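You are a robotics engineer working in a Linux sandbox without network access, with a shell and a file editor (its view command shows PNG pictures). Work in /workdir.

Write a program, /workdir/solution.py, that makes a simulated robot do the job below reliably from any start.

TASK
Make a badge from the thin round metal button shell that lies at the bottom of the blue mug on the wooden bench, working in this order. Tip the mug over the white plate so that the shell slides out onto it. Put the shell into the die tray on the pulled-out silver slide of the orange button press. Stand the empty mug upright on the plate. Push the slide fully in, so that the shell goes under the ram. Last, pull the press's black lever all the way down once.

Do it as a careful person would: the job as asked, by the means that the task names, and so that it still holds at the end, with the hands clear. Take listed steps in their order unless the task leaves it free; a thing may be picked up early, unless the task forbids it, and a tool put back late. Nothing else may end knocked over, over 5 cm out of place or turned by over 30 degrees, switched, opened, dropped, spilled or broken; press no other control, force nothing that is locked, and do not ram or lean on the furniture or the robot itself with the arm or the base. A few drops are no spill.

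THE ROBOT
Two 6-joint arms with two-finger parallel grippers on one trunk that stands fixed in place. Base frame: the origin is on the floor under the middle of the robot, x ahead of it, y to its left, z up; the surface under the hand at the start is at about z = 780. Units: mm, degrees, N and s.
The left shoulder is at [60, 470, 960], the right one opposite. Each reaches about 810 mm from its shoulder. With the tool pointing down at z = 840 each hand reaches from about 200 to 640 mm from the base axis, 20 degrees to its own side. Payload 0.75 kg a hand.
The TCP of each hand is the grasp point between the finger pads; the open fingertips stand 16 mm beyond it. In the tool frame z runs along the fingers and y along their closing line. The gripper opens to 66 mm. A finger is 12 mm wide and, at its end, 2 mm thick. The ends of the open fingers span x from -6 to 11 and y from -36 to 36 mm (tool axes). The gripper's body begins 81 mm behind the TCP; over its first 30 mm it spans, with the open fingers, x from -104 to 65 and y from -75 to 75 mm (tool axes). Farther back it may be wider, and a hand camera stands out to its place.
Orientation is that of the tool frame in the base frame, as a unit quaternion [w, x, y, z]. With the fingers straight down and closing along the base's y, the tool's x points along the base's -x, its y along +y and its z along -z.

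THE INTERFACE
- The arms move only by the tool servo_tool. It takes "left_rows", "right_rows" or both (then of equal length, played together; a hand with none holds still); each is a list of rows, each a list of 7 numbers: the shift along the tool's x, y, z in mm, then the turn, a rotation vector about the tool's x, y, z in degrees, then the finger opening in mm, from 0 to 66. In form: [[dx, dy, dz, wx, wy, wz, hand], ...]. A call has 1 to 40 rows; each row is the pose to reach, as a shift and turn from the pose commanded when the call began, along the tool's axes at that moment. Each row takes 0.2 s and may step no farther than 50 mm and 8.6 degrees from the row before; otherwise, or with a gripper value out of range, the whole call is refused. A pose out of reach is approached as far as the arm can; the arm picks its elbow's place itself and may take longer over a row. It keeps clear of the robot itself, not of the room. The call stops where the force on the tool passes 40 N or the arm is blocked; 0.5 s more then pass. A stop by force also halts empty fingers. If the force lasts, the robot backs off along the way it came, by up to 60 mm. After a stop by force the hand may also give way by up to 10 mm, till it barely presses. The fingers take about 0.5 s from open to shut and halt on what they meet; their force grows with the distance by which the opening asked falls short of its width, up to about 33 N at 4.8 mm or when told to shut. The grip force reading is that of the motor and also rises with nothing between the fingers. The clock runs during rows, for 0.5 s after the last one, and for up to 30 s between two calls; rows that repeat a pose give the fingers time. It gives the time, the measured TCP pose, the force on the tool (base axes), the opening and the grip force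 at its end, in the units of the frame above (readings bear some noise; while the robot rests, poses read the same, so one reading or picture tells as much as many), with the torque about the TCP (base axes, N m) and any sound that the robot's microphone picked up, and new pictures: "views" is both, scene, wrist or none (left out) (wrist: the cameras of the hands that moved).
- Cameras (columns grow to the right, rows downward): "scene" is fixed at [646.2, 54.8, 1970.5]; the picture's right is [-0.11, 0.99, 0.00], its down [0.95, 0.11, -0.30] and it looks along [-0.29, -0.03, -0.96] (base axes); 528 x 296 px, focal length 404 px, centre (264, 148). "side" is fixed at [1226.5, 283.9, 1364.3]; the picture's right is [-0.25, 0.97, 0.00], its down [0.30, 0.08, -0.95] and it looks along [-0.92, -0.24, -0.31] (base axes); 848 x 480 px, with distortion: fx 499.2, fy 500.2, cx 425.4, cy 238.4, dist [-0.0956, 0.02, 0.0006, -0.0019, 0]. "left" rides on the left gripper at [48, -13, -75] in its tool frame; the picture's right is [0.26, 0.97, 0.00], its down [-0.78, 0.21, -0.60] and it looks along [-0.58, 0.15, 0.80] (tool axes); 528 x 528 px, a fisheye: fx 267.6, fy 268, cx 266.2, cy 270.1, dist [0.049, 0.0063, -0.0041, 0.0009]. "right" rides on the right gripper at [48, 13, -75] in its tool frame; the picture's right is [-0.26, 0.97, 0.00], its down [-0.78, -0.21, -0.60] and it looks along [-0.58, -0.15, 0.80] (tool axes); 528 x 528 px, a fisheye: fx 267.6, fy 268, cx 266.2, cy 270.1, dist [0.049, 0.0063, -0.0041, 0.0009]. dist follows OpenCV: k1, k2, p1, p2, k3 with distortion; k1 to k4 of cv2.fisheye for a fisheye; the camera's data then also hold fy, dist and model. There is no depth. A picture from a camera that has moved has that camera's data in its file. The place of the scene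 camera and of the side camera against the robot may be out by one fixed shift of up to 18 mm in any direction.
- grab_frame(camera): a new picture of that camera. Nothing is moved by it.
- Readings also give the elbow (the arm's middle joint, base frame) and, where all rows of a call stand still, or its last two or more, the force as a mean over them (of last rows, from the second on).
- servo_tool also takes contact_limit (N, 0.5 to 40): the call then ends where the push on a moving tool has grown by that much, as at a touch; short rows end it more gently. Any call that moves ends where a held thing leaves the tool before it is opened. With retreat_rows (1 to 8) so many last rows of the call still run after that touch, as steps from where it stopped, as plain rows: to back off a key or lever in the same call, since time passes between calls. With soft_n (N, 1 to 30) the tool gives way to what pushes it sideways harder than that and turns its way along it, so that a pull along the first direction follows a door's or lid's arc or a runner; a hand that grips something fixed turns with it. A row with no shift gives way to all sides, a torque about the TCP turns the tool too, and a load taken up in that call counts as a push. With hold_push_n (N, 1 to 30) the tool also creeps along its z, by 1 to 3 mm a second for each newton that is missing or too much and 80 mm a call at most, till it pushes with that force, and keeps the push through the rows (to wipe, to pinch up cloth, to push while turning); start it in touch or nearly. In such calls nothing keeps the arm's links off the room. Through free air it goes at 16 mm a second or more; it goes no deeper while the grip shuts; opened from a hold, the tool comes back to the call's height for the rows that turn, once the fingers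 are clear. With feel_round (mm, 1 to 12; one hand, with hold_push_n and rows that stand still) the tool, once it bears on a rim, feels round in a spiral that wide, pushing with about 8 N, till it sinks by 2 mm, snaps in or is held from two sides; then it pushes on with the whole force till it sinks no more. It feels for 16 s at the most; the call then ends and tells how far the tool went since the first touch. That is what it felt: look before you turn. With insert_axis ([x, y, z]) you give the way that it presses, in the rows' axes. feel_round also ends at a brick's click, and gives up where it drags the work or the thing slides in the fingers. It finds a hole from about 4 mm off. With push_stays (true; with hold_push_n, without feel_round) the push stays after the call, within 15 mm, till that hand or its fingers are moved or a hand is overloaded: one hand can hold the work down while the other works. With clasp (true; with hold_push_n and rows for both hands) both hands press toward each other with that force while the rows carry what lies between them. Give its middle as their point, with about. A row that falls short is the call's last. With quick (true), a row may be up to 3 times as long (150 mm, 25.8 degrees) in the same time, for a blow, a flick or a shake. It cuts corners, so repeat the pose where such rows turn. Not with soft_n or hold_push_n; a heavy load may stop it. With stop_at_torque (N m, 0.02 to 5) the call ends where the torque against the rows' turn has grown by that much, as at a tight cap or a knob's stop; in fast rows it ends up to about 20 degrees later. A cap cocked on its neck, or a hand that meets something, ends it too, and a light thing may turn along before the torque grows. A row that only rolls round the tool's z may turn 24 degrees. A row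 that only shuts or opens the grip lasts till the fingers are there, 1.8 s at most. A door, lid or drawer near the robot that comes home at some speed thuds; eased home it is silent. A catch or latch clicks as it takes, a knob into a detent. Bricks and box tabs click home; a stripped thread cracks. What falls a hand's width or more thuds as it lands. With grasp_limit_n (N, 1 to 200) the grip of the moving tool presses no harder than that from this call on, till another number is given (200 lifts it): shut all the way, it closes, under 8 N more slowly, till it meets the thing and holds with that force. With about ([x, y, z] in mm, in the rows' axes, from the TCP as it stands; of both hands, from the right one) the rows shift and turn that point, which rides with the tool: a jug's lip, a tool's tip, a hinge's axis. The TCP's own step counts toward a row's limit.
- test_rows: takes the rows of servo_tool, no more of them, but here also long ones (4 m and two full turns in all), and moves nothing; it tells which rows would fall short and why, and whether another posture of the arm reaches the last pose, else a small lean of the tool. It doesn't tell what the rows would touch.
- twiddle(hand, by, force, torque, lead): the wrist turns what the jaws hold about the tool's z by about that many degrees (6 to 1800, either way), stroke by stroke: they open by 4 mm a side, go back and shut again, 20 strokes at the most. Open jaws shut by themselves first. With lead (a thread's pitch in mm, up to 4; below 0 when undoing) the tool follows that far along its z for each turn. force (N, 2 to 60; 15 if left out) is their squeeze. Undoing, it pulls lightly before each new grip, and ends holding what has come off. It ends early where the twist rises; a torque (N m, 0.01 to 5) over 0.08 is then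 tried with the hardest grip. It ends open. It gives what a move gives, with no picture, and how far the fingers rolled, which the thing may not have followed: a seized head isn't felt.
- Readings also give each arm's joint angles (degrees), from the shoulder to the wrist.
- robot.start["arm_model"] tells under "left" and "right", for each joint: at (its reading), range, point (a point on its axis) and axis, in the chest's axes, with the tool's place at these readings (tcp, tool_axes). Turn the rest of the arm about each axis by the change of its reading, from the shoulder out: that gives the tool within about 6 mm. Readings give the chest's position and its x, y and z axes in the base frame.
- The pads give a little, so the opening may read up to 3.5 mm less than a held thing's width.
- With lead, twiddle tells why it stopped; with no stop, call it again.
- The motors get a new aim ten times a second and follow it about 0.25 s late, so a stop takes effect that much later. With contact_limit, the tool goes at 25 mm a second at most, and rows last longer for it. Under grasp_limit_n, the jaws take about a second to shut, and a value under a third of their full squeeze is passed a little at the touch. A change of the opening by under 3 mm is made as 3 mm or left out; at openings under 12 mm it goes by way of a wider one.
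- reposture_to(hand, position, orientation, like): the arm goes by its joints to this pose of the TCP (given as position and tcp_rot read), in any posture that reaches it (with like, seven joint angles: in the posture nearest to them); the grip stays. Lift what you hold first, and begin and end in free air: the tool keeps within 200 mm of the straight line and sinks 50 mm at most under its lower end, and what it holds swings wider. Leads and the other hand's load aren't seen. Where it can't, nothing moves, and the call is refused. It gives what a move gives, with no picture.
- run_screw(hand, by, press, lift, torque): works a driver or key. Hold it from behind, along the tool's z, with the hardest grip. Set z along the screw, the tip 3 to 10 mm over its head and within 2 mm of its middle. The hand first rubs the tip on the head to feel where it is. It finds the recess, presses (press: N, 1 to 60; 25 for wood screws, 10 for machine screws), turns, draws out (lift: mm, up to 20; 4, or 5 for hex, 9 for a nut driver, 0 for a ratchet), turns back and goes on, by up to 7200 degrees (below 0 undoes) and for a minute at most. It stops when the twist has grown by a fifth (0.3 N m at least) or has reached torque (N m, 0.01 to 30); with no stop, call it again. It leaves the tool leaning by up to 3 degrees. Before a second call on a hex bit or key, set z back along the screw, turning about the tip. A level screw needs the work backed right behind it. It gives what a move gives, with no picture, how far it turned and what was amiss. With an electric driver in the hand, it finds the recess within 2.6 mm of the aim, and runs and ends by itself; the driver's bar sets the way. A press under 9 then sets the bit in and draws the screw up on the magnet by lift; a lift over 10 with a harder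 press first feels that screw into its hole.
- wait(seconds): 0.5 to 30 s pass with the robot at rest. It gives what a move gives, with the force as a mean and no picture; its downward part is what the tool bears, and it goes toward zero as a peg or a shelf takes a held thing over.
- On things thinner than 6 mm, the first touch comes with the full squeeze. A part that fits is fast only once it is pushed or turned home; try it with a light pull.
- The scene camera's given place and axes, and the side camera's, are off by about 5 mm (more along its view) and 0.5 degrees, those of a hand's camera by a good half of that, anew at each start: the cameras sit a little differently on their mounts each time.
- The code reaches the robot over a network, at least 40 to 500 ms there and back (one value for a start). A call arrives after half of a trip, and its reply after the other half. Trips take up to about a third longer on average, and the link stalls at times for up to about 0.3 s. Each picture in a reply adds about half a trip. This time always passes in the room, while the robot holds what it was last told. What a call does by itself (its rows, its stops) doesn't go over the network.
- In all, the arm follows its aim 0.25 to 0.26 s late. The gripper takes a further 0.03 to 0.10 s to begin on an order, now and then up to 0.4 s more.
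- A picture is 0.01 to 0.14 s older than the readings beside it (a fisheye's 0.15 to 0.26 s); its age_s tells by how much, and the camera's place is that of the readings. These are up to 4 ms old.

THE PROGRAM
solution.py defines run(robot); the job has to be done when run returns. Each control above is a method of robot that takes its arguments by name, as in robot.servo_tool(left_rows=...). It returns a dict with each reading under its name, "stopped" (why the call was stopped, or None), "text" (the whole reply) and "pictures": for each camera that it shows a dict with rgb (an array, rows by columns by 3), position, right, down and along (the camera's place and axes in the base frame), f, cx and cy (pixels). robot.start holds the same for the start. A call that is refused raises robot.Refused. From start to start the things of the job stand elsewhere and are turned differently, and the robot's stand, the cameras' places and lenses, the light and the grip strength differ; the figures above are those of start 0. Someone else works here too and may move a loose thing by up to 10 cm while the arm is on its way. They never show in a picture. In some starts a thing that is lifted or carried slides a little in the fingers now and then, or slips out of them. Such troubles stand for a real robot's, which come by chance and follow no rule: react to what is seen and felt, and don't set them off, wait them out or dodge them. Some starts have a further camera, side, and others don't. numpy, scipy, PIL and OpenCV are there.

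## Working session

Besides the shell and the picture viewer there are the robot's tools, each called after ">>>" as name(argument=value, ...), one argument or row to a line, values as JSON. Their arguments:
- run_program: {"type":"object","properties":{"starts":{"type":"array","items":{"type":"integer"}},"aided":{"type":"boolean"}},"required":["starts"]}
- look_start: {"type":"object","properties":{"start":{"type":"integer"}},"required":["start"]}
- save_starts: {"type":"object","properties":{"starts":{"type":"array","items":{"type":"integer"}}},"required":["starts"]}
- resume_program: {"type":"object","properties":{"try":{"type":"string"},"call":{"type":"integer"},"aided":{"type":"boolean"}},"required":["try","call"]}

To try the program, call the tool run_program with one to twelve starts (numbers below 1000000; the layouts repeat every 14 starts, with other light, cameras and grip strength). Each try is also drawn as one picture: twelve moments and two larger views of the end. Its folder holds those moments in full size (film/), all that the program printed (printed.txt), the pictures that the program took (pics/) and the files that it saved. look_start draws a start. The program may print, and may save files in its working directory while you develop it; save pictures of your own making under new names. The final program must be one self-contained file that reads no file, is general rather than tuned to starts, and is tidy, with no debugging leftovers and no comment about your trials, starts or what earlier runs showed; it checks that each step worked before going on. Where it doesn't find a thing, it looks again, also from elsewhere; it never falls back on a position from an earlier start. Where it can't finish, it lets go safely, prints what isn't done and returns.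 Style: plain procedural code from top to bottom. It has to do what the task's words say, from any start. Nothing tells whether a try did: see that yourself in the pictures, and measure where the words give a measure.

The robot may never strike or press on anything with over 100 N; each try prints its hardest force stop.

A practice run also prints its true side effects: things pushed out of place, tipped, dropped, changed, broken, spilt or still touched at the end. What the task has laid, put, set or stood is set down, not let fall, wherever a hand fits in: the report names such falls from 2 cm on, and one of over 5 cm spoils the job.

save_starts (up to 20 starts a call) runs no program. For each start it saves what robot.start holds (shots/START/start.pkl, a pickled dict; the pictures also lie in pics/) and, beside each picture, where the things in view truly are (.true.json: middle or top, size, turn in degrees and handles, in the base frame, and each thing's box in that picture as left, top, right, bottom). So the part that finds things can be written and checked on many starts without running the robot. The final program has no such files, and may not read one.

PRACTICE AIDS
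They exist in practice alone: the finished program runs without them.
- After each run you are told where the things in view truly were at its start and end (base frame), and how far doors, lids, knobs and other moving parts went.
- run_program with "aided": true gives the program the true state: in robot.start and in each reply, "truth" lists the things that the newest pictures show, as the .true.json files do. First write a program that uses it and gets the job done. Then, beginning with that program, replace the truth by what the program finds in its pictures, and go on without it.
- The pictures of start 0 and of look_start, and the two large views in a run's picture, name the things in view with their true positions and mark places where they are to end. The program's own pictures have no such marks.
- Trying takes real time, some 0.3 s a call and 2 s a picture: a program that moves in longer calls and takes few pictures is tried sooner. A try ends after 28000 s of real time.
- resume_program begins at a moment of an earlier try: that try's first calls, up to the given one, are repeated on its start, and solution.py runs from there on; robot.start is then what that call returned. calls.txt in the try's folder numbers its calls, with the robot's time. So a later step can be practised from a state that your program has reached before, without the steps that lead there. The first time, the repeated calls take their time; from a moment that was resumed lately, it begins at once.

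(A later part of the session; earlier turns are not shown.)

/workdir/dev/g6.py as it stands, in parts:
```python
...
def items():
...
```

```bash
cd /workdir && cat src/h_job* 
```

```text
# ---------------------------------------------------------------- the mug, in the left hand
# One finger goes through the handle's loop, at a slant that keeps its knuckle off the mug's wall,
# and the grip pinches the loop's outer bar. Rolling the hand then tips the mug.

MUG_GRIP = np.array([71.5, 0.0, 50.0]) - aim(-105, 62, -10) @ [3.2, 0, 0], aim(-105, 62, -10)
MUG_GAP, MUG_MATCH = 26, 0.66
POURING = np.array([[0, 80, 100, 115, 125], [55, 55, 46, 32, 26]])


def come_up_to_mug(left, mug):
    """Bring the fingers before the handle. Gives the mug's pose, or None if it isn't there any more."""
    left['grip'] = 50
    over = compose(mug, MUG_GRIP)
    over = on_bench(backed(over, 60)[0], 190)[0], aim(heading(over[1][:, 2]), 80)
    if strain(left, [over, compose(mug, MUG_GRIP)], -1) > 8:
        raise Unfinished("the mug's handle is out of reach")
    travel(left, over, -1)
    for back in (100, 60):
        pose = backed(compose(mug, MUG_GRIP), back)
        if back == 60 or strain(left, [pose], -1) < 1:
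            move(left, pose, 25, back / 15)
            seen = locate(look(left), mug_shape, mug, 5, 30, (-15, 0, 15), MUG_MATCH)
            if seen is None or np.linalg.norm(seen[0] - mug[0]) > 35:
                return None
            mug = calibrate(left, seen, 0)
    return mug


def take_mug(left, mug, press):
    """Find the mug, grasp it and lift it a little. Gives the pose that it stood in."""
    ruled_out = []
    for _ in range(6):
        seen = seek(left, mug_shape, mug, 5, press, ALL_ROUND, MUG_MATCH)
        if seen is None:
            ruled_out.append(mug[0])
            mug = spot_mug(scene_view(left), mug_shape, ruled_out)
            continue
        mug = calibrate(left, seen, 0)
        seen = come_up_to_mug(left, mug)
        if seen is None:
            continue
        mug, grip = seen, compose(seen, MUG_GRIP)
        left['grip'] = MUG_GAP
        move(left, backed(grip, 27), 12, 2.5)
        follow(left, between(left['pose'], grip, 4), touching=True)
        set_grip(left, 0)
        if 5 < left['gap'] < 17:
            left['held'] = compose(invert(left['pose']), mug)
            move(left, shifted(left['pose'], 28 * UP), 6, 8)
            measure_mug(left)
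            align_scene(left, mug_shape, compose(left['pose'], left['held']))
            return mug
        release_mug(left)
    raise Unfinished("can't find or grasp the mug")


def measure_mug(left):
    """See how the mug sits in the fingers: it sags and swings under its weight, and may slide."""
    view = look(left)
    starts = [compose(view['tool'], compose((np.zeros(3), turn([0, swing, roll])), left['held'])) for swing in (0, 10, -10) for roll in (0, 8)]
    pose, match = best_first(fit(view, mug_shape, start, [3, 3, 3, 5, 5, 5], (20, 12, 6, 3, 2), view['tool'][0]) for start in starts)[0]
    if match > 0.4:
        left['held'] = compose(invert(view['tool']), pose)


def release_mug(left):
    """Open, mostly with the outer finger, and draw the inner one out of the loop."""
    left['held'], left['grip'] = None, MUG_GAP
    pose = compose(left['pose'], (np.array([0, 4.0, 0]), np.eye(3)))
    follow(left, between(left['pose'], pose, 2), touching=True)
    follow(left, between(left['pose'], backed(pose, 30), 4), touching=True)
    left['grip'] = 50
    move(left, backed(pose, 65), 12)


def standing_poses(left, p):
    """The tool poses in which the held mug lands and in which it stands on p. The fingers must slope
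    down to it, to keep the hand off the plate; so a mug that has swung in the pinch lands on the edge
    of its foot, and is rolled upright over that edge."""
    up = left['held'][1][:, 2]
    swing = max(0, 26 - heading([-up[0], -up[2]]))
    righted = compose((np.zeros(3), turn([0, -swing, 0])), left['held'])
    poses = [compose((p, turn([0, 0, bearing(left, p) + 95 + more])), invert(righted)) for more in (30, 40, 20, 50, 10, 0)]
    standing = min(poses, key=lambda pose: strain(left, [pose], -1) // 1)
    hanging, upright = compose(standing, left['held']), compose(standing, righted)
    edge = min(ring(MUG_FOOT, 0), key=lambda point: hanging[1][2] @ point)
    return shifted(standing, upright[0] - hanging[0] + (upright[1] - hanging[1]) @ edge), standing


def carry_mug(left, p):
    """Carry the mug to over a place, just high enough to clear the plate."""
    pose = shifted(standing_poses(left, p)[0], 48 * UP)
    if left['pose'][0][2] < pose[0][2] - 10:
        move(left, shifted(left['pose'], (pose[0][2] - left['pose'][0][2]) * UP), 10, 8)
    move(left, pose, 18, 8)


def find_plate(left, right, plate, press):
    """The middle of the plate's floor, from the scene camera or else from the right hand's."""
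    seen, sure = spot(scene_view(left), plate_shape, on_bench(plate), 200, 10)
    if not sure:
        seen = seek(right, plate_shape, on_bench(plate), 10, press)
        if seen is None:
            raise Unfinished("can't find the plate")
        move(right, shifted(right['pose'], [-120, -160, 0]))
    return on_bench(seen[0], PLATE_FLOOR)[0]


def bring_over_plate(left, right, plate, press):
    """Carry the mug over the plate, wherever that is by now. Gives the middle of the plate's floor."""
    plate = find_plate(left, right, plate, press)
    for _ in range(4):
        carry_mug(left, plate)
        measure_mug(left)
        before, plate = plate, find_plate(left, right, plate, press)
        if np.linalg.norm(plate - before) < 25:
            return plate
    raise Unfinished("the plate doesn't stay in place")


def pouring_pose(left, plate, azimuth, tilt, more=0.0):
    """The tool pose that has the mug tipped by tilt, with its lip low over the plate's middle."""
    sag = np.degrees(np.arctan2(-left['held'][1][1, 2], -left['held'][1][0, 2]))
    R = aim(azimuth, 76, tilt - sag)
    foot, axes = compose((np.zeros(3), R), left['held'])
    axis = axes[:, 2]
    mouth, low = foot + MUG_HEIGHT * axis, MUG_RADIUS * unit(axis * axis[2] - UP)
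    p = plate - mouth - (low + 12 * unit(axis * [1, 1, 0])) * min(1, tilt / 80)
    p[2] = plate[2] + np.interp(tilt, *POURING) + more - min(mouth[2], foot[2]) - low[2]
    return p, R


def pour(left, plate, shake):
    """Tip the mug slowly over the plate, shake it if asked, and right it again."""
    most = 160 if shake else 150
    azimuths = bearing(left, plate) + np.array([0, -10, 10, -20, 20, -30, 30])
    azimuth = min(azimuths, key=lambda a: strain(left, [pouring_pose(left, plate, a, t) for t in (0, 60, 105, most)], -1) // 1)
    move(left, pouring_pose(left, plate, azimuth, 0), 15, 8)
    for first, last, step in ((0, 85, 5), (85, 105, 2.5), (105, 125, 2), (125, most, 3)):
        poses = [pouring_pose(left, plate, azimuth, tilt) for tilt in np.linspace(first, last, round((last - first) / step) + 1)]
        follow(left, poses[1:])
        move(left, poses[-1], 10, 6)
        if last in (85, most):
            measure_mug(left)
    if shake:
        follow(left, [pouring_pose(left, plate, azimuth, most - 8 * k, 15 * k) for k in (1, 0) * 4], touching=True)
    move(left, pouring_pose(left, plate, azimuth, most, 45), 10)
    follow(left, [pouring_pose(left, plate, azimuth, tilt, 45 * tilt / most) for tilt in np.linspace(most, 0, 24)])
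    measure_mug(left)


def set_mug_down(left, p):
    """Stand the mug on p and let go of it. Gives its pose, if it is seen upright."""
    landing, standing = standing_poses(left, p)
    move(left, shifted(landing, 20 * UP), 8, 4)
    follow(left, between(left['pose'], shifted(landing, 6 * UP), 3) + between(shifted(landing, 6 * UP), standing, 2), touching=True)
    lower(left, standing, 32, 9)
    relax(left)
    mug = compose(left['pose'], left['held'])
    release_mug(left)
    mug = locate(look(left), mug_shape, (mug[0], turn([0, 0, heading(mug[1][:, 0])])), 5, 70, range(-60, 61, 15), MUG_MATCH)
    move(left, shifted(backed(left['pose'], 30), 20 * UP), 12)
    move(left, (on_bench(left['pose'][0], 170)[0], aim(heading(left['pose'][1][:, 2]), 75)))
    return mug if mug and angle(mug[1][:, 2], UP) < 12 else None


# ---------------------------------------------------------------- the shell, in the right hand

def shell_grip(shell, azimuth, tilt, clearance):
    """The tool pose with the fingertips on both sides of the shell, their lowest corners so far over its underside."""
    R = aim(azimuth, tilt)
    p = -R @ [5.0, 0, 15.6]
    p[2] = clearance - SHELL_HEIGHT / 2 - (R @ [7.8, 0, 15.6])[2]
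    return compose(levelled(shell), (p, R))


def find_shell(right, near, press):
    """Look for the shell round a place, then wherever the scene camera suggests."""
    guess = on_bench(near, PLATE_FLOOR + SHELL_HEIGHT / 2)
    return (seek(right, shell_shape, guess, 4, press)
            or seek(right, shell_shape, spot(scene_view(right), shell_shape, guess, 400, 4)[0], 4, press))


def over_tray(shell, press):
    return np.abs(compose(invert(press), shell)[0][:2]).max() < 45


def choose_shell_grip(right, shell, press):
    """The azimuth and tilt for the shell: as steep as the arm and the press allow; in the tray, along its diagonal."""
    azimuths = [heading(press[1][:, 0]) + 45] if over_tray(shell, press) else bearing(right, shell[0]) + np.array([0, -15, 15, -30, 30])
    for tilt in (36, 42, 48, 54, 60):
        for azimuth in azimuths:
            ahead = shifted(shell, 10 * turn([0, 0, azimuth])[:, 0])
            if strain(right, [shell_grip(ahead, azimuth, tilt, 0), shell_grip(shell, azimuth, tilt, 45)], 1) < 1:
                return azimuth, tilt
    raise Unfinished('the shell is out of reach')


def take_shell(right, shell, press):
    """Pinch the shell across its rim and lift it. Tells whether it came along."""
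    azimuth, tilt = choose_shell_grip(right, shell, press)
    shape, looks = (shell_face_shape, [(50, 6)]) if over_tray(shell, press) else (shell_shape, [(50, 6), (16, 2.5)])
    right['grip'] = 66
    for clearance, within in looks:
        move(right, shell_grip(shell, azimuth, tilt, clearance), 20, within)
        shell = locate(look(right), shape, shell, 4, 25, enough=0.5)
        if shell is None:
            return False
    move(right, shell_grip(shell, azimuth, tilt, 10), 5, 2)
    lower(right, shell_grip(shell, azimuth, tilt, 0), 8)
    set_grip(right, 0, grasp_limit_n=20)
    if not 49 < right['gap'] < 60:
        set_grip(right, 66)
        return False
    right['held'] = compose(invert(shell_grip(shell, azimuth, tilt, 0)), shell)
    move(right, shifted(right['pose'], 45 * UP), 8)
    return True


def measure_shell(right):
    """See how the shell sits in the fingers. Gives the picture, with the shell masked out."""
    view = look(right)
    shell = locate(view, shell_shape, compose(view['tool'], right['held']), 4, 15, enough=0.45)
    if shell:
        right['held'] = compose(invert(view['tool']), shell)
    return hide(view, shell_shape, compose(view['tool'], right['held']))


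def tray_pose(held, press, back, height):
    """The tool pose that has the shell so far over the tray's floor, and the fingertips in two of its corners."""
    R = aim(45, np.clip(angle(held[1][:, 2], -UP), 36, 60))
    return compose(press, ((height + SHELL_HEIGHT / 2) * UP - back * turn([0, 0, 45])[:, 0] - R @ held[0], R))


def find_press(right, view, press):
    """The press's pose near where it is expected in a picture; else from farther back."""
    press = view and locate(view, press_shape, press, 4, 40, (-8, 0, 8), 0.55) or seek(right, press_shape, press, 4, press, range(-30, 31, 6))
    if press is None:
        raise Unfinished("can't find the press")
    return calibrate(right, press, TRAY_HEIGHT)


def survey_press(right, press):
    """Find the press from above, then from the side that the shell will come from."""
    press = find_press(right, None, press)
    align_scene(right, press_shape, press)
    move(right, compose(press, (np.array([-40.0, -40, 85]), aim(45, 36))))
    return find_press(right, look(right), press)


def lay_shell(right, press):
    """Lay the held shell into the die tray and draw the hand back. Gives the press's pose."""
    move(right, tray_pose(right['held'], press, 25, 60), 20, 8)
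    press = find_press(right, measure_shell(right), press)
    for _ in range(4):
        move(right, tray_pose(right['held'], press, 0, 24), 12, 2.5)
        before, press = press, find_press(right, measure_shell(right), press)
        if np.linalg.norm(press[0] - before[0]) > 10:
            continue
        move(right, tray_pose(right['held'], press, 0, 15), 4, 1.5)
        lower(right, tray_pose(right['held'], press, 0, 0), 8)
        if compose(invert(press), compose(right['pose'], right['held']))[0][2] < SHELL_HEIGHT / 2 + 6.5:
            break
        move(right, shifted(right['pose'], 12 * UP), 6)
    held, right['held'] = right['held'], None
    set_grip(right, 63)
    move(right, shifted(right['pose'], 25 * UP), 6)
    right['grip'] = 66
    move(right, tray_pose(held, press, 60, 60), 20)
    return press


def lies_in_tray(shell, press):
    p, R = compose(invert(press), shell)
    return np.abs(p[:2]).max() < 7 and p[2] < SHELL_HEIGHT and angle(R[:, 2], UP) < 5.5


def load_press(right, shell, press):
    """Put the shell into the die tray, and again till it is seen to lie flat there. Gives the press's pose."""
    for _ in range(6):
        near = shell[0]
        try:
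            if take_shell(right, shell, press):
                if np.linalg.norm(shell[0] - press[0]) > 120:
                    press = spot(scene_view(right), press_shape, press, 130, 4, range(-20, 21, 5))[0]
                press = lay_shell(right, press)
                view = look(right)
                press = find_press(right, view, press)
                near, shell = press[0], locate(view, shell_face_shape, shifted(press, SHELL_HEIGHT / 2 * UP), 4, 40)
                if shell and lies_in_tray(shell, press):
                    return press
                if shell:
                    continue
        except Slipped:
            near = right['pose'][0]
        shell = find_shell(right, near, press)
        if shell is None:
            raise Unfinished("can't find the shell")
    raise Unfinished("the shell won't lie in the tray")


# ---------------------------------------------------------------- the press, with the right hand

def pushing_pose(press, pushed, height=0.0):
    """The tool pose with the shut fingers' side against the slide's bar."""
    R = aim(0, 30, -90)
    return compose(press, (SLIDE_BAR + [pushed - 11, 0, height - 7] - R @ [3.2, 0, 15.6], R))


def lever_pose(press, pulled):
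    """The tool pose with the lever's bar, beside its shaft, between the fingers."""
    R = aim(0, 60, -90)
    return compose(press, (LEVER_PIVOT + turn([0, -pulled, 0]) @ (LEVER_BAR - LEVER_PIVOT) + [0, -24, 0] - R @ [3.2, 0, -2], R))


def slide_position(view, press):
    """How far the slide is in, and the press's pose."""
    fits = [(*fit(view, lambda eye: press_shape(eye, pushed), press, [10, 10, 10, 4, 4, 4], (10, 5, 2)), pushed) for pushed in range(100, -1, -10)]
    press, match, pushed = max(fits, key=lambda entry: entry[1])
    if match < 0.5:
        raise Unfinished("can't see the slide")
    return pushed, press


def ease_slide_home(right, press, height):
    """Push on, slowly at the end, till the hand stays behind. Gives how far it got."""
    follow(right, between(right['pose'], pushing_pose(press, SLIDE_TRAVEL - 18, height), 6), touching=True)
    reached = 0
    for goal in SLIDE_TRAVEL + np.arange(0, 28, 3):
        stopped = follow(right, between(right['pose'], pushing_pose(press, goal, height), 1.2), touching=True)
        before, reached = reached, max(reached, (right['pose'][0] - pushing_pose(press, 0)[0]) @ press[1][:, 0])
        if stopped or goal - reached > 4.5 and reached - before < 1.2:
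            break
    return reached


def push_slide(right, press):
    """Push the slide in till it is felt and seen to be home. Gives the press's pose."""
    pushed = 0
    for height in (1, -2, 4, -4):
        right['grip'] = 0
        move(right, pushing_pose(press, pushed - 50, 70), 20)
        seen = locate(look(right), lambda eye: press_shape(eye, pushed), press, 4, 30, enough=0.5)
        press = calibrate(right, seen, TRAY_HEIGHT) if seen else press
        press = press[0], turn([0, 0, heading(press[1][:, 0])])
        move(right, pushing_pose(press, pushed - 25, 8), 20, 4)
        move(right, pushing_pose(press, pushed - 10, height), 6, 2)
        reached = ease_slide_home(right, press, height)
        move(right, pushing_pose(press, 60, 15), 10)
        right['grip'] = 50
        move(right, pushing_pose(press, -30, 150), 25)
        move(right, backed(lever_pose(press, 0), 90))
        view = look(right)
        pushed, press = slide_position(view, locate(view, loaded_press_shape, press, 4, 40, enough=0.5) or press)
        press = calibrate(right, press, TRAY_HEIGHT)
        if pushed == SLIDE_TRAVEL and reached > SLIDE_TRAVEL - 12:
            return press
        move(right, pushing_pose(press, -30, 150))
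    raise Unfinished("the slide won't go in")


def pull_lever(right, press):
    """Pull the lever down till the ram bears on the shell, and guide it back up against its spring."""
    for _ in range(3):
        move(right, backed(lever_pose(press, 0), 35), 15, 4)
        move(right, lever_pose(press, 0), 8, 5)
        set_grip(right, 0, grasp_limit_n=20)
        if 12 < right['gap'] < 26:
            break
        set_grip(right, 50)
        move(right, backed(lever_pose(press, 0), 90), 15)
        press = locate(look(right), loaded_press_shape, press, 4, 60) or press
    else:
        raise Unfinished("can't grasp the lever")
    asked = 0
    for goal in (36, 48, 52, 56, 60):
        stopped = follow(right, [lever_pose(press, a) for a in np.arange(asked + 2, goal + 1, 2)], touching=True)
        asked = goal
        pulled = min(np.arange(0, 70, 0.5), key=lambda a: apart(right['pose'], lever_pose(press, a)))
        if stopped or asked - pulled > 7:
            break
    set_grip(right, 0)
    down = right['gap'] > 10 and pulled > 38
    follow(right, [lever_pose(press, a) for a in np.linspace(pulled, 0, 18)], touching=True)
    set_grip(right, 50)
    move(right, backed(lever_pose(press, 0), 45), 10)
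    move(right, backed(lever_pose(press, 0), 140))
    if not down:
        raise Unfinished("the lever didn't go all the way down")


# ---------------------------------------------------------------- the job

def tip_shell_out(left, right, mug, plate, press):
    """Pour till the shell is seen outside the mug. The mug then waits in the hand, over its old place."""
    home, poured = mug, 0
    for _ in range(4):
        try:
            if not left['held']:
                home = take_mug(left, mug, press)
            plate = bring_over_plate(left, right, plate, press)
            pour(left, plate, shake=poured > 0)
            carry_mug(left, home[0])
        except Slipped:
            mug = on_bench(compose(left['pose'], invert(MUG_GRIP))[0])
            continue
        shell, poured = find_shell(right, plate, press), poured + 1
        if shell:
            return home, plate, shell
        move(right, (np.r_[right['pose'][0][:2] + [-120, -160], BENCH + 190], right['pose'][1]))
    raise Unfinished("the shell doesn't come out of the mug")


def stand_mug(left, right, home, plate, press):
    """Stand the mug on the plate, and again till it is seen upright on the plate's flat middle."""
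    mug = home
    for _ in range(4):
        try:
            if not left['held']:
                take_mug(left, mug, press)
            set_grip(left, 0)
            plate = bring_over_plate(left, right, plate, press)
            mug = set_mug_down(left, plate)
        except Slipped:
            mug = None
        if mug:
            move(left, shifted(left['pose'], [-20, 110, 40]))
            plate = find_plate(left, right, plate, press)
            if np.linalg.norm(mug[0] - plate) < 35:
                return
        mug = mug or on_bench(compose(left['pose'], invert(MUG_GRIP))[0])
    raise Unfinished("the mug won't stand on the plate")


def let_go(left, right, home):
    """Set down what the hands still hold, and draw them back."""
    try:
        if left['held']:
            move(left, shifted(left['pose'], 40 * UP), 10)
            carry_mug(left, home[0])
            set_mug_down(left, home[0])
    except (Unfinished, left['robot'].Refused):
        pass
    for arm in (left, right):
        try:
            if arm['held']:
                lower(arm, arm['pose'], 200)
            arm['held'] = None
            set_grip(arm, min(66, arm['gap'] + 16))
            move(arm, backed(arm['pose'], 60), 10)
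        except (Unfinished, arm['robot'].Refused):
            pass


def run(robot):
    left, right = make_arm(robot, 'left'), make_arm(robot, 'right')
    scene = make_view(robot.start['pictures']['scene'])
    home = spot_mug(scene, filled_mug_shape)
    plate = spot(scene, plate_shape, on_bench(BENCH_MIDDLE), 480, 10)[0][0]
    press = spot(scene, press_shape, on_bench(BENCH_MIDDLE, TRAY_HEIGHT), 480, 4, range(-45, 46, 5))[0]
    steps = ['tip the shell onto the plate', 'put it into the die tray', 'stand the mug on the plate', 'push the slide in', 'pull the lever down']
    try:
        press = survey_press(right, press)
        home, plate, shell = tip_shell_out(left, right, home, plate, press)
        steps.pop(0)
        press = load_press(right, shell, press)
        steps.pop(0)
        stand_mug(left, right, home, plate, press)
        steps.pop(0)
        press = push_slide(right, press)
        steps.pop(0)
        pull_lever(right, press)
        print('The badge is pressed.')
    except (Unfinished, robot.Refused) as trouble:
        let_go(left, right, home)
        print(f"Stopped: {trouble}. Not done: {', '.join(steps)}.")
```

```bash
cd /workdir && cat src/z_dbg.py && cat dev/ed.py dev/tr.sh dev/sh.py dev/x3.py && ls dev runs | head -120
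```

```text
# ======== development logging ========
import sys as _sys, pickle as _pickle, traceback as _tb
np.set_printoptions(linewidth=200, suppress=True, precision=1)
_LOG, _N, _LINES, _goal = [], [0], [], [None]
_fit, _run, _follow, _search, _take = fit, run, follow, search, take_readings
def _P(s): _LINES.append(s)
def _who(k=2):
    f = _sys._getframe(k); names = []
    while f and f.f_code.co_name != 'run':
        if f.f_code.co_name not in ('send', 'follow', '<lambda>', '<genexpr>', '<listcomp>', 'take_readings'): names.append(f.f_code.co_name)
        f = f.f_back
    return '/'.join(names[::-1][-2:])
def _truth(r):
    T = {t['name']: t for t in r.get('truth') or []}
    out = []
    for n in ('mug', 'button shell', 'dinner plate'):
        if n in T: out.append(f"{n.split()[-1]} {[int(x) for x in T[n]['centre']]} y{T[n]['yaw']:.0f} t{T[n]['tilt']} z{T[n].get('foot_top_z', [0])[0]:.0f}")
    for n in ('button press die slide', 'button press lever'):
        if n in T: out.append(f"{n[-5:]} {T[n]['now']}")
    return ' | '.join(out)
def follow(arm, poses, *a, **k):
    _goal[0] = poses[-1]
    return _follow(arm, poses, *a, **k)
def take_readings(arm, r):
    _take(arm, r)
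    if r is arm['robot'].start: return
    h = arm['hand']; g, _goal[0] = _goal[0], None; _N[0] += 1
    e = '' if g is None else f"err {arm['pose'][0] - g[0]} {np.linalg.norm(turn_vector(arm['pose'][1] @ g[1].T)):.0f}d"
    extra = [l[:60] for l in r['text'].split('\n') if l.startswith('heard') or 'out of reach' in l]
    _LOG.append((_who(), r, dict(hand=h, n=_N[0], command=arm['command'], mount=arm['mount'], grip=arm['grip'], held=arm['held'], offsets=arm['offsets'], sightings=[(z, list(g)) for z, g in arm['sightings']], scene_shift=arm['scene_shift'], pose=arm['pose'], goal=g, fits=[])))
    _P(f"{_N[0]:3d} t{r['t']:.0f} {h[0]} {_who()} {arm['pose'][0].round().astype(int)} {e} g{arm['gap']} F{np.round(r[h + '_contact_force']).astype(int)} q{arm['q'].round().astype(int)} {(r['stopped'] or '')[:70]} {extra or ''}")
    if r.get('pictures') and r.get('truth'): _P('    TRUE ' + _truth(r))
def scene_view(arm):
    r = arm['robot'].grab_frame(camera='scene'); _N[0] += 1
    _LOG.append((_who(), r, dict(hand='scene', n=_N[0], fits=[])))
    _P(f"{_N[0]:3d} scene {_who()}")
    if r.get('truth'): _P('    TRUE ' + _truth(r))
    view = make_view(r['pictures']['scene'])
    return dict(view, eye=shifted(view['eye'], arm['scene_shift']))
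_cal = calibrate
def calibrate(arm, thing, height):
    p = _cal(arm, thing, height); _P(f"    CAL {p[0]} n{np.degrees(p[1][:2, 2]).round()} yaw {heading(p[1][:, 0]):.0f} d{arm['offsets']}")
    return p
_score = [0]
def search(*a):
    out = _search(*a); _score[0] = out[0][1]
    return out
def fit(view, shape, guess, spread, reaches, pivot=None):
    pose, match = _fit(view, shape, guess, spread, reaches, pivot)
    if _sys._getframe(1).f_code.co_name not in ('<genexpr>', 'spot_all'): _note(view, shape, pose, match)
    return pose, match
_spot_all = spot_all
def spot_all(scene, shape, *a):
    out = _spot_all(scene, shape, *a); _note(scene, shape, *out[0])
    return out
_measure = measure_mug
def measure_mug(left):
    global look
    old, seen = look, []
    look = lambda arm: seen.append(old(arm)) or seen[0]
    try: _measure(left)
    finally: look = old
    pose = compose(seen[0]['tool'], left['held']); _note(seen[0], mug_shape, pose, _fit(seen[0], mug_shape, pose, [1] * 6, ())[1], True)
def _note(view, shape, pose, match, held=False):
    if _LOG and ('tool' in view or view.get('model') != 'fisheye'):
        s = f"    fit {shape.__name__[:-6]} s{_score[0]:.2f} m{match:.2f} {pose[0]} n{np.degrees(pose[1][:2, 2]).round()} yaw {heading(pose[1][:, 0]):.0f}"
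        if held or 'measure_shell' in _who() and shape is shell_shape:
            rel = compose(invert(view['tool']), pose); s += f" tcp {invert(rel)[0].round()} up {np.degrees(rel[1][:, 2]).round()}"
        _P(s); _score[0] = 0
        p, R = compose(invert(view['eye']), pose); P, T, K = shape(-R.T @ p); uv, n = outline_pixels(view, P @ R.T + p, T @ R.T)
        off, size = find_edges(view, K, uv, n, 3)
        last = [x for x in _LOG if x[1].get('pictures')][-1]
        last[2]['fits'].append((shape.__name__, pose, match, uv, in_sight(view, uv), (size > .05) & (abs(off) < 1.5)))
_lies = lies_in_tray
def lies_in_tray(shell, press):
    p, R = compose(invert(press), shell); _P(f"    INTRAY {p} tilt {angle(R[:, 2], UP):.1f}")
    return _lies(shell, press)
def run(robot):
    _LOG.append(('start', dict(robot.start), dict(fits=[])))
    try:
        (globals().get('_resume') or _run)(robot)
    except Exception:
        _P(_tb.format_exc()); print(_tb.format_exc()[-400:])
    open('trace.txt', 'w').write('\n'.join(_LINES) + '\n')
    for _, r, _ in _LOG:
        for k, p in list(r.get('pictures', {}).items()):
            r['pictures'][k] = dict(p, rgb=cv2.imencode('.jpg', p['rgb'][..., ::-1], [1, 97])[1])
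    _pickle.dump(_LOG, open('log2.pkl', 'wb'))
def _restore(robot, run, call):
    import glob
    L = _pickle.load(open(f'/workdir/runs/{run}/log2.pkl', 'rb'))
    class F: pass
    f = F(); f.start = dict(L[0][1]); f.start['pictures'] = {k: dict(p, rgb=np.ascontiguousarray(cv2.imdecode(p['rgb'], 1)[..., ::-1])) for k, p in f.start['pictures'].items()}
    arms = []
    for h in ('left', 'right'):
        a = make_arm(f, h); a['robot'] = robot
        last = [(r, c) for _, r, c in L if c.get('hand') == h and c['n'] <= call]
        after = [c for _, r, c in L if c.get('hand') == h and c['n'] > call]
        if last: a.update({k: last[-1][1][k] for k in ('grip', 'held', 'offsets', 'sightings', 'scene_shift', 'command')}); _take(a, last[-1][0])
        arms.append(a)
    _N[0] = call
    return (*arms, {n: p for _, r, c in L if c.get('n', 0) <= call for n, p, *_ in c['fits']})
def sub(f,pairs):
    f='/workdir/src/'+f; s=open(f).read()
    for a,b in pairs:
        assert s.count(a)==1,(f,a,s.count(a))
        s=s.replace(a,b)
    open(f,'w').write(s)
def fun(f,name,new):
    import re
    f='/workdir/src/'+f; s=open(f).read()
    m=re.search(r'^def '+name+r'\(.*?(?=^\S|\Z)',s[:],re.S|re.M)
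    a=s.index('def '+name+'('); m=re.search(r'\n\n\n(?=\S)|\n*\Z',s[a:]); b=a+m.start()
    open(f,'w').write(s[:a]+new.strip('\n')+s[b:])
# usage: tr.sh run start from to [width]
awk -v a=$3 -v b=$4 '/^ *[0-9]+ (t[0-9]|scene)/{n=$1} n>=a&&n<=b' /workdir/runs/$1_start$2/trace.txt | sed -E 's/ \| lever -?0.0//; s/ +/ /g; s/\[ /[/g; s/ \]/]/g; s/plate \[[^|]*\| //; s/\| slide 100.0//; s/stopped in row ([0-9]+) \([a-z ]*\): the force on the tool/STOP\1/' | cut -c1-${5:-150}
exec(open('/workdir/dev/t.py').read())
S=[int(x) for x in sys.argv[2].split(',')]
sheet(sys.argv[1],lambda i,t:i in S,cols=int(sys.argv[3]),scale=float(sys.argv[4]))
def _resume(robot):
    left, right, fits = _restore(robot, '012_start4', 82)
    left['sightings'] = []; right['sightings'] = []
    press = fits['press_shape']
    stand_mug(left, right, on_bench([520, 280]), np.array([461., 37, 786]), press)
    press = push_slide(right, press)
    pull_lever(right, press)
dev:
a1.py
a2.py
a3.py
a4.py
a5.py
a6.py
a7.py
b1.py
b2.py
b3.pkl
b3.py
b4.py
base.py
c1.py
c2.py
c3.py
c4.py
c5.py
c6.py
c7.py
c8.py
c9.py
cam.py
e1.py
e2.py
e3.py
e4.py
e5.py
ed.py
fit.py
g1.py
g10.py
g2.py
g3.pkl
g3.py
g4.py
g5.py
g6.py
g7.py
g8.py
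g9.py
ik.py
m1.pkl
m1.py
m2.py
press_set.pkl
s1.py
s2.py
s3.py
s4.py
s5.py
s6.py
sh.py
src_v1
src_v2
t.py
tools.py
tr.sh
tray_set.pkl
x1.py
x1a.py
x1b.py
x2.py
x3.py

runs:
002_start0
003_start0
004_start0
005_start0
006_start0
007_start0
008_start0
009_start0
010_start0
011_start0
011_start7
012_start10
012_start12
012_start4
012_start7
012_start8
012_start9
013_start4
014_start10
014_start101
014_start202
014_start303
014_start4
014_start8
017_start1
017_start11
017_start1212
017_start13
017_start1919
017_start2
017_start2020
017_start3007
017_start3015
017_start303
017_start5
017_start606
018_start40001
018_start40002
018_start40003
018_start40004
018_start40005
018_start40006
018_start40007
018_start40008
018_start40009
018_start40010
018_start40011
018_start40012
```

```bash
cd /workdir && ls runs/018* | head -40; grep -h "fit mug" runs/018*/trace.txt | head -60
```

```text
runs/018_start40001:
calls.txt
film
film.png
log2.pkl
pics
printed.txt
solution.py
trace.txt

runs/018_start40002:
calls.txt
film
film.png
log2.pkl
pics
printed.txt
solution.py
trace.txt

runs/018_start40003:
calls.txt
film
film.png
log2.pkl
pics
printed.txt
solution.py
trace.txt

runs/018_start40004:
calls.txt
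film
film.png
log2.pkl
pics
printed.txt
solution.py
trace.txt

    fit mug s0.93 m0.79 [522.3 234.  778.7] n[-1. -1.] yaw 92
    fit mug s0.97 m0.95 [521.5 220.8 780.5] n[2. 2.] yaw 90
    fit mug s0.98 m0.98 [522.4 230.  780.1] n[ 0. -1.] yaw 90
    fit mug s0.00 m0.76 [511.7 232.7 806.6] n[ 2. -2.] yaw 85 tcp [69. -4. 51.] up [-51.  -9. -25.]
    fit mug s0.65 m0.65 [517.4 256.7 806.6] n[ 2. -2.] yaw 84
    fit mug s0.00 m0.78 [466.7   1.7 827.6] n[ 1. -1.] yaw 72 tcp [69. -1. 50.] up [-51. -10. -24.]
    fit mug s0.00 m0.75 [570.   49.  878.9] n[-51. -25.] yaw -34 tcp [68.  2. 49.] up [-54. -10. -17.]
    fit mug s0.00 m0.75 [520.9  -7.2 906.6] n[-37.   2.] yaw -134 tcp [69. -0. 49.] up [-54. -10. -14.]
    fit mug s0.00 m0.74 [477.2  -8.7 841.3] n[-5.  4.] yaw 50 tcp [69. -3. 50.] up [-53. -11. -20.]
    fit mug s0.00 m0.79 [467.8   3.5 839.4] n[ 7. -2.] yaw 70 tcp [69. -1. 50.] up [-53. -10. -18.]
    fit mug s0.87 m0.95 [474.6  -7.1 784.9] n[-0.  0.] yaw 73
    fit mug s0.82 m0.88 [516.7 269.5 783.4] n[0. 4.] yaw 91
    fit mug s0.96 m0.95 [520.6 289.8 779.4] n[-1. -3.] yaw 90
    fit mug s0.97 m0.96 [517.1 281.2 779.4] n[ 0. -1.] yaw 88
    fit mug s0.00 m0.85 [504.9 283.1 807.9] n[ 4. -1.] yaw 82 tcp [70. -3. 52.] up [-51.  -9. -24.]
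    fit mug s0.67 m0.66 [509.4 270.2 808. ] n[ 4. -1.] yaw 80
    fit mug s0.00 m0.78 [451.5  42.6 828.9] n[ 2. -2.] yaw 75 tcp [70. -2. 52.] up [-52. -10. -22.]
    fit mug s0.00 m0.74 [551.2 102.3 881.8] n[-48. -30.] yaw -38 tcp [70.  0. 52.] up [-55.  -9. -13.]
    fit mug s0.00 m0.75 [502.5  39.2 906.5] n[-34.  -5.] yaw -125 tcp [70. -0. 51.] up [-56. -10.  -8.]
    fit mug s0.00 m0.74 [446.9  49.6 844.9] n[ 7. -7.] yaw 39 tcp [71. -4. 53.] up [-56.  -9.  -4.]
    fit mug s0.00 m0.69 [469.   40.6 843.7] n[18. -6.] yaw 77 tcp [70. -2. 51.] up [-56. -12.  -6.]
    fit mug s0.69 m0.97 [453.1  40.9 785.4] n[-2. -0.] yaw 60
    fit mug s0.88 m0.80 [466.5 224.2 781.1] n[0. 2.] yaw 91
    fit mug s0.92 m0.95 [471.3 237.5 774.8] n[ 2. -2.] yaw 89
    fit mug s0.98 m0.94 [469.  231.  780.3] n[ 0. -1.] yaw 89
    fit mug s0.00 m0.83 [453.7 234.5 806.7] n[ 5. -0.] yaw 82 tcp [70. -2. 53.] up [-52.  -7. -23.]
    fit mug s0.61 m0.62 [439.3 229.  806.8] n[ 5. -0.] yaw 82
    fit mug s0.00 m0.72 [424.2  -3.1 834.3] n[ 5. -2.] yaw 68 tcp [69.  1. 51.] up [-53.  -8. -20.]
    fit mug s0.00 m0.69 [532.8  36.3 876.9] n[-52. -23.] yaw -42 tcp [69.  3. 50.] up [-55.  -9. -15.]
    fit mug s0.00 m0.75 [476.3  -9.8 906.7] n[-37.   1.] yaw -134 tcp [69. -0. 51.] up [-56.  -8. -11.]
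    fit mug s0.00 m0.56 [426.9   4.6 841.2] n[  1. -10.] yaw 35 tcp [69. -1. 48.] up [-56. -12.  -5.]
    fit mug s0.00 m0.73 [448.4 -12.4 838.7] n[8. 2.] yaw 74 tcp [69.  0. 52.] up [-54.  -8. -18.]
    fit mug s0.89 m0.94 [438.4 -15.8 788.2] n[ 1. -1.] yaw 86
    fit mug s0.90 m0.82 [472.1 238.3 779.3] n[-2. -4.] yaw 87
    fit mug s0.98 m0.94 [472.4 225.  777.6] n[ 1. -0.] yaw 90
    fit mug s0.98 m0.96 [472.5 229.2 780. ] n[ 0. -1.] yaw 89
    fit mug s0.00 m0.83 [456.5 235.  806.2] n[ 6. -2.] yaw 81 tcp [70. -2. 52.] up [-52.  -8. -22.]
    fit mug s0.51 m0.61 [471.2 237.4 806.3] n[ 6. -3.] yaw 80
    fit mug s0.00 m0.78 [435.3 -28.5 830.6] n[ 3. -2.] yaw 72 tcp [70. -2. 51.] up [-52.  -9. -22.]
    fit mug s0.00 m0.64 [535.9  22.  879.8] n[-51. -25.] yaw -44 tcp [70. -1. 51.] up [-55. -10. -12.]
    fit mug s0.00 m0.64 [476.1 -30.7 911.4] n[-32.  -3.] yaw -134 tcp [70. -2. 50.] up [-56. -12.  -5.]
    fit mug s0.00 m0.73 [431.8 -23.2 848.2] n[ 3. -5.] yaw 38 tcp [70. -3. 50.] up [-56. -11.  -8.]
    fit mug s0.00 m0.66 [442.8 -27.8 838. ] n[14. -4.] yaw 71 tcp [70. -2. 51.] up [-55. -10. -11.]
    fit mug s0.74 m0.92 [430.1 -27.  785. ] n[-1. -0.] yaw 61
    fit mug s0.58 m0.79 [524.9 294.  777.2] n[-3. -7.] yaw 85
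    fit mug s0.95 m0.95 [520.4 272.9 776.9] n[ 2. -0.] yaw 90
    fit mug s0.98 m0.91 [523.6 279.9 779.7] n[ 0. -1.] yaw 90
    fit mug s0.00 m0.75 [509.  284.6 806.3] n[ 4. -3.] yaw 82 tcp [69. -2. 50.] up [-51. -11. -24.]
    fit mug s0.62 m0.67 [504.  274.4 806.4] n[ 4. -3.] yaw 84
    fit mug s0.00 m0.75 [501.5  71.  828.2] n[ 3. -2.] yaw 80 tcp [69. -1. 50.] up [-51. -11. -22.]
    fit mug s0.00 m0.68 [590.  146.4 883.9] n[-44. -36.] yaw -36 tcp [70. -2. 49.] up [-55. -12. -10.]
    fit mug s0.00 m0.53 [542.3  79.8 912.6] n[-31.  -9.] yaw -113 tcp [70. -2. 48.] up [-55. -14.  -5.]
    fit mug s0.00 m0.45 [502.7  75.2 848.9] n[ 4. -4.] yaw 39 tcp [69.  0. 48.] up [-55. -12.  -8.]
    fit mug s0.00 m0.56 [516.2  68.9 838.4] n[15.  0.] yaw 89 tcp [70. -3. 50.] up [-55. -13. -10.]
    fit mug s0.66 m0.89 [496.6  69.7 785.1] n[-0.  0.] yaw 70
    fit mug s0.82 m0.80 [470.6 175.4 782.9] n[-3. -0.] yaw 86
    fit mug s0.80 m0.91 [474.2 193.4 773. ] n[ 0. -5.] yaw 89
    fit mug s0.98 m0.96 [469.4 180.4 779.2] n[-0. -1.] yaw 89
    fit mug s0.00 m0.80 [454.7 184.3 806.5] n[ 4. -2.] yaw 83 tcp [70. -4. 51.] up [-51.  -9. -24.]
    fit mug s0.43 m0.56 [462.  197.3 806.5] n[ 4. -2.] yaw 84
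```

```bash
cd /workdir && python - <<'E'
import glob,re,collections
d=collections.defaultdict(list)
for f in sorted(glob.glob('runs/01[478]*/trace.txt')):
    who=None
    for l in open(f):
        m=re.match(r'\s*(\d+) (?:t\d+ [lr] |scene )(\S+)',l)
        if m: who=m.group(2); continue
        m=re.match(r'\s+fit (\S*) s(\S+) m(\S+)',l)
        if m: d[(who,m.group(1))].append((float(m.group(3)),f.split('/')[1]))
for k,v in d.items():
    v.sort(); print(k,len(v),[x for x in v[:3]], 'med',v[len(v)//2][0])
E
```

```text
(None, 'filled_mug') 30 [(0.44, '014_start303'), (0.61, '017_start3015'), (0.63, '017_start2')] med 0.71
(None, 'plate') 30 [(0.68, '014_start303'), (0.84, '017_start303'), (0.85, '018_start40005')] med 1.0
(None, 'press') 30 [(0.69, '018_start40009'), (0.7, '018_start40001'), (0.73, '017_start5')] med 0.8
('seek/look', 'press') 30 [(0.65, '018_start40007'), (0.77, '018_start40011'), (0.78, '014_start4')] med 0.86
('survey_press/align_scene', 'press') 30 [(0.68, '018_start40007'), (0.71, '018_start40001'), (0.72, '018_start40003')] med 0.8
('survey_press/look', 'press') 30 [(0.71, '018_start40007'), (0.77, '017_start3015'), (0.79, '017_start1919')] med 0.86
('seek/look', 'mug') 52 [(0.12, '014_start303'), (0.15, '014_start303'), (0.17, '014_start303')] med 0.78
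('come_up_to_mug/look', 'mug') 58 [(0.84, '017_start5'), (0.86, '017_start5'), (0.88, '017_start2020')] med 0.95
('measure_mug/look', 'mug') 173 [(0.45, '018_start40005'), (0.52, '017_start2'), (0.53, '018_start40005')] med 0.71
('take_mug/align_scene', 'mug') 29 [(0.56, '017_start3015'), (0.56, '017_start303'), (0.56, '018_start40006')] med 0.64
('bring_over_plate/find_plate', 'plate') 114 [(0.77, '014_start202'), (0.79, '018_start40011'), (0.8, '014_start202')] med 0.93
('seek/look', 'shell') 36 [(0.49, '018_start40004'), (0.76, '017_start303'), (0.76, '017_start303')] med 1.0
('take_shell/look', 'shell') 75 [(0.2, '017_start303'), (0.26, '017_start303'), (0.26, '017_start303')] med 0.99
('load_press', 'press') 29 [(0.71, '018_start40001'), (0.71, '018_start40009'), (0.72, '018_start40012')] med 0.8
('measure_shell/look', 'shell') 62 [(0.6, '014_start10'), (0.63, '017_start3015'), (0.63, '018_start40011')] med 0.85
('measure_shell/look', 'press') 63 [(0.5, '018_start40004'), (0.59, '018_start40004'), (0.62, '018_start40004')] med 0.76
('load_press/look', 'press') 31 [(0.68, '018_start40004'), (0.68, '018_start40007'), (0.7, '017_start3015')] med 0.83
('load_press/look', 'shell') 18 [(0.71, '014_start101'), (0.72, '017_start1212'), (0.73, '017_start3007')] med 0.77
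('set_mug_down/look', 'mug') 32 [(0.57, '017_start2'), (0.6, '014_start8'), (0.64, '014_start10')] med 0.94
('stand_mug/find_plate', 'plate') 28 [(0.84, '014_start202'), (0.86, '018_start40005'), (0.91, '017_start2')] med 1.0
('push_slide/look', '<l') 336 [(0.38, '017_start1919'), (0.39, '014_start10'), (0.39, '018_start40011')] med 0.58
('push_slide/look', 'loaded_press') 28 [(0.8, '018_start40007'), (0.86, '014_start10'), (0.86, '014_start8')] med 0.93
('tip_shell_out/take_mug', 'mug') 5 [(0.44, '014_start303'), (0.45, '014_start303'), (0.45, '014_start303')] med 0.45
('load_press/look', 'shell_face') 13 [(0.86, '018_start40004'), (0.9, '018_start40004'), (0.97, '018_start40003')] med 1.0
('take_shell/look', 'shell_face') 2 [(0.74, '018_start40004'), (0.89, '018_start40004')] med 0.89
```

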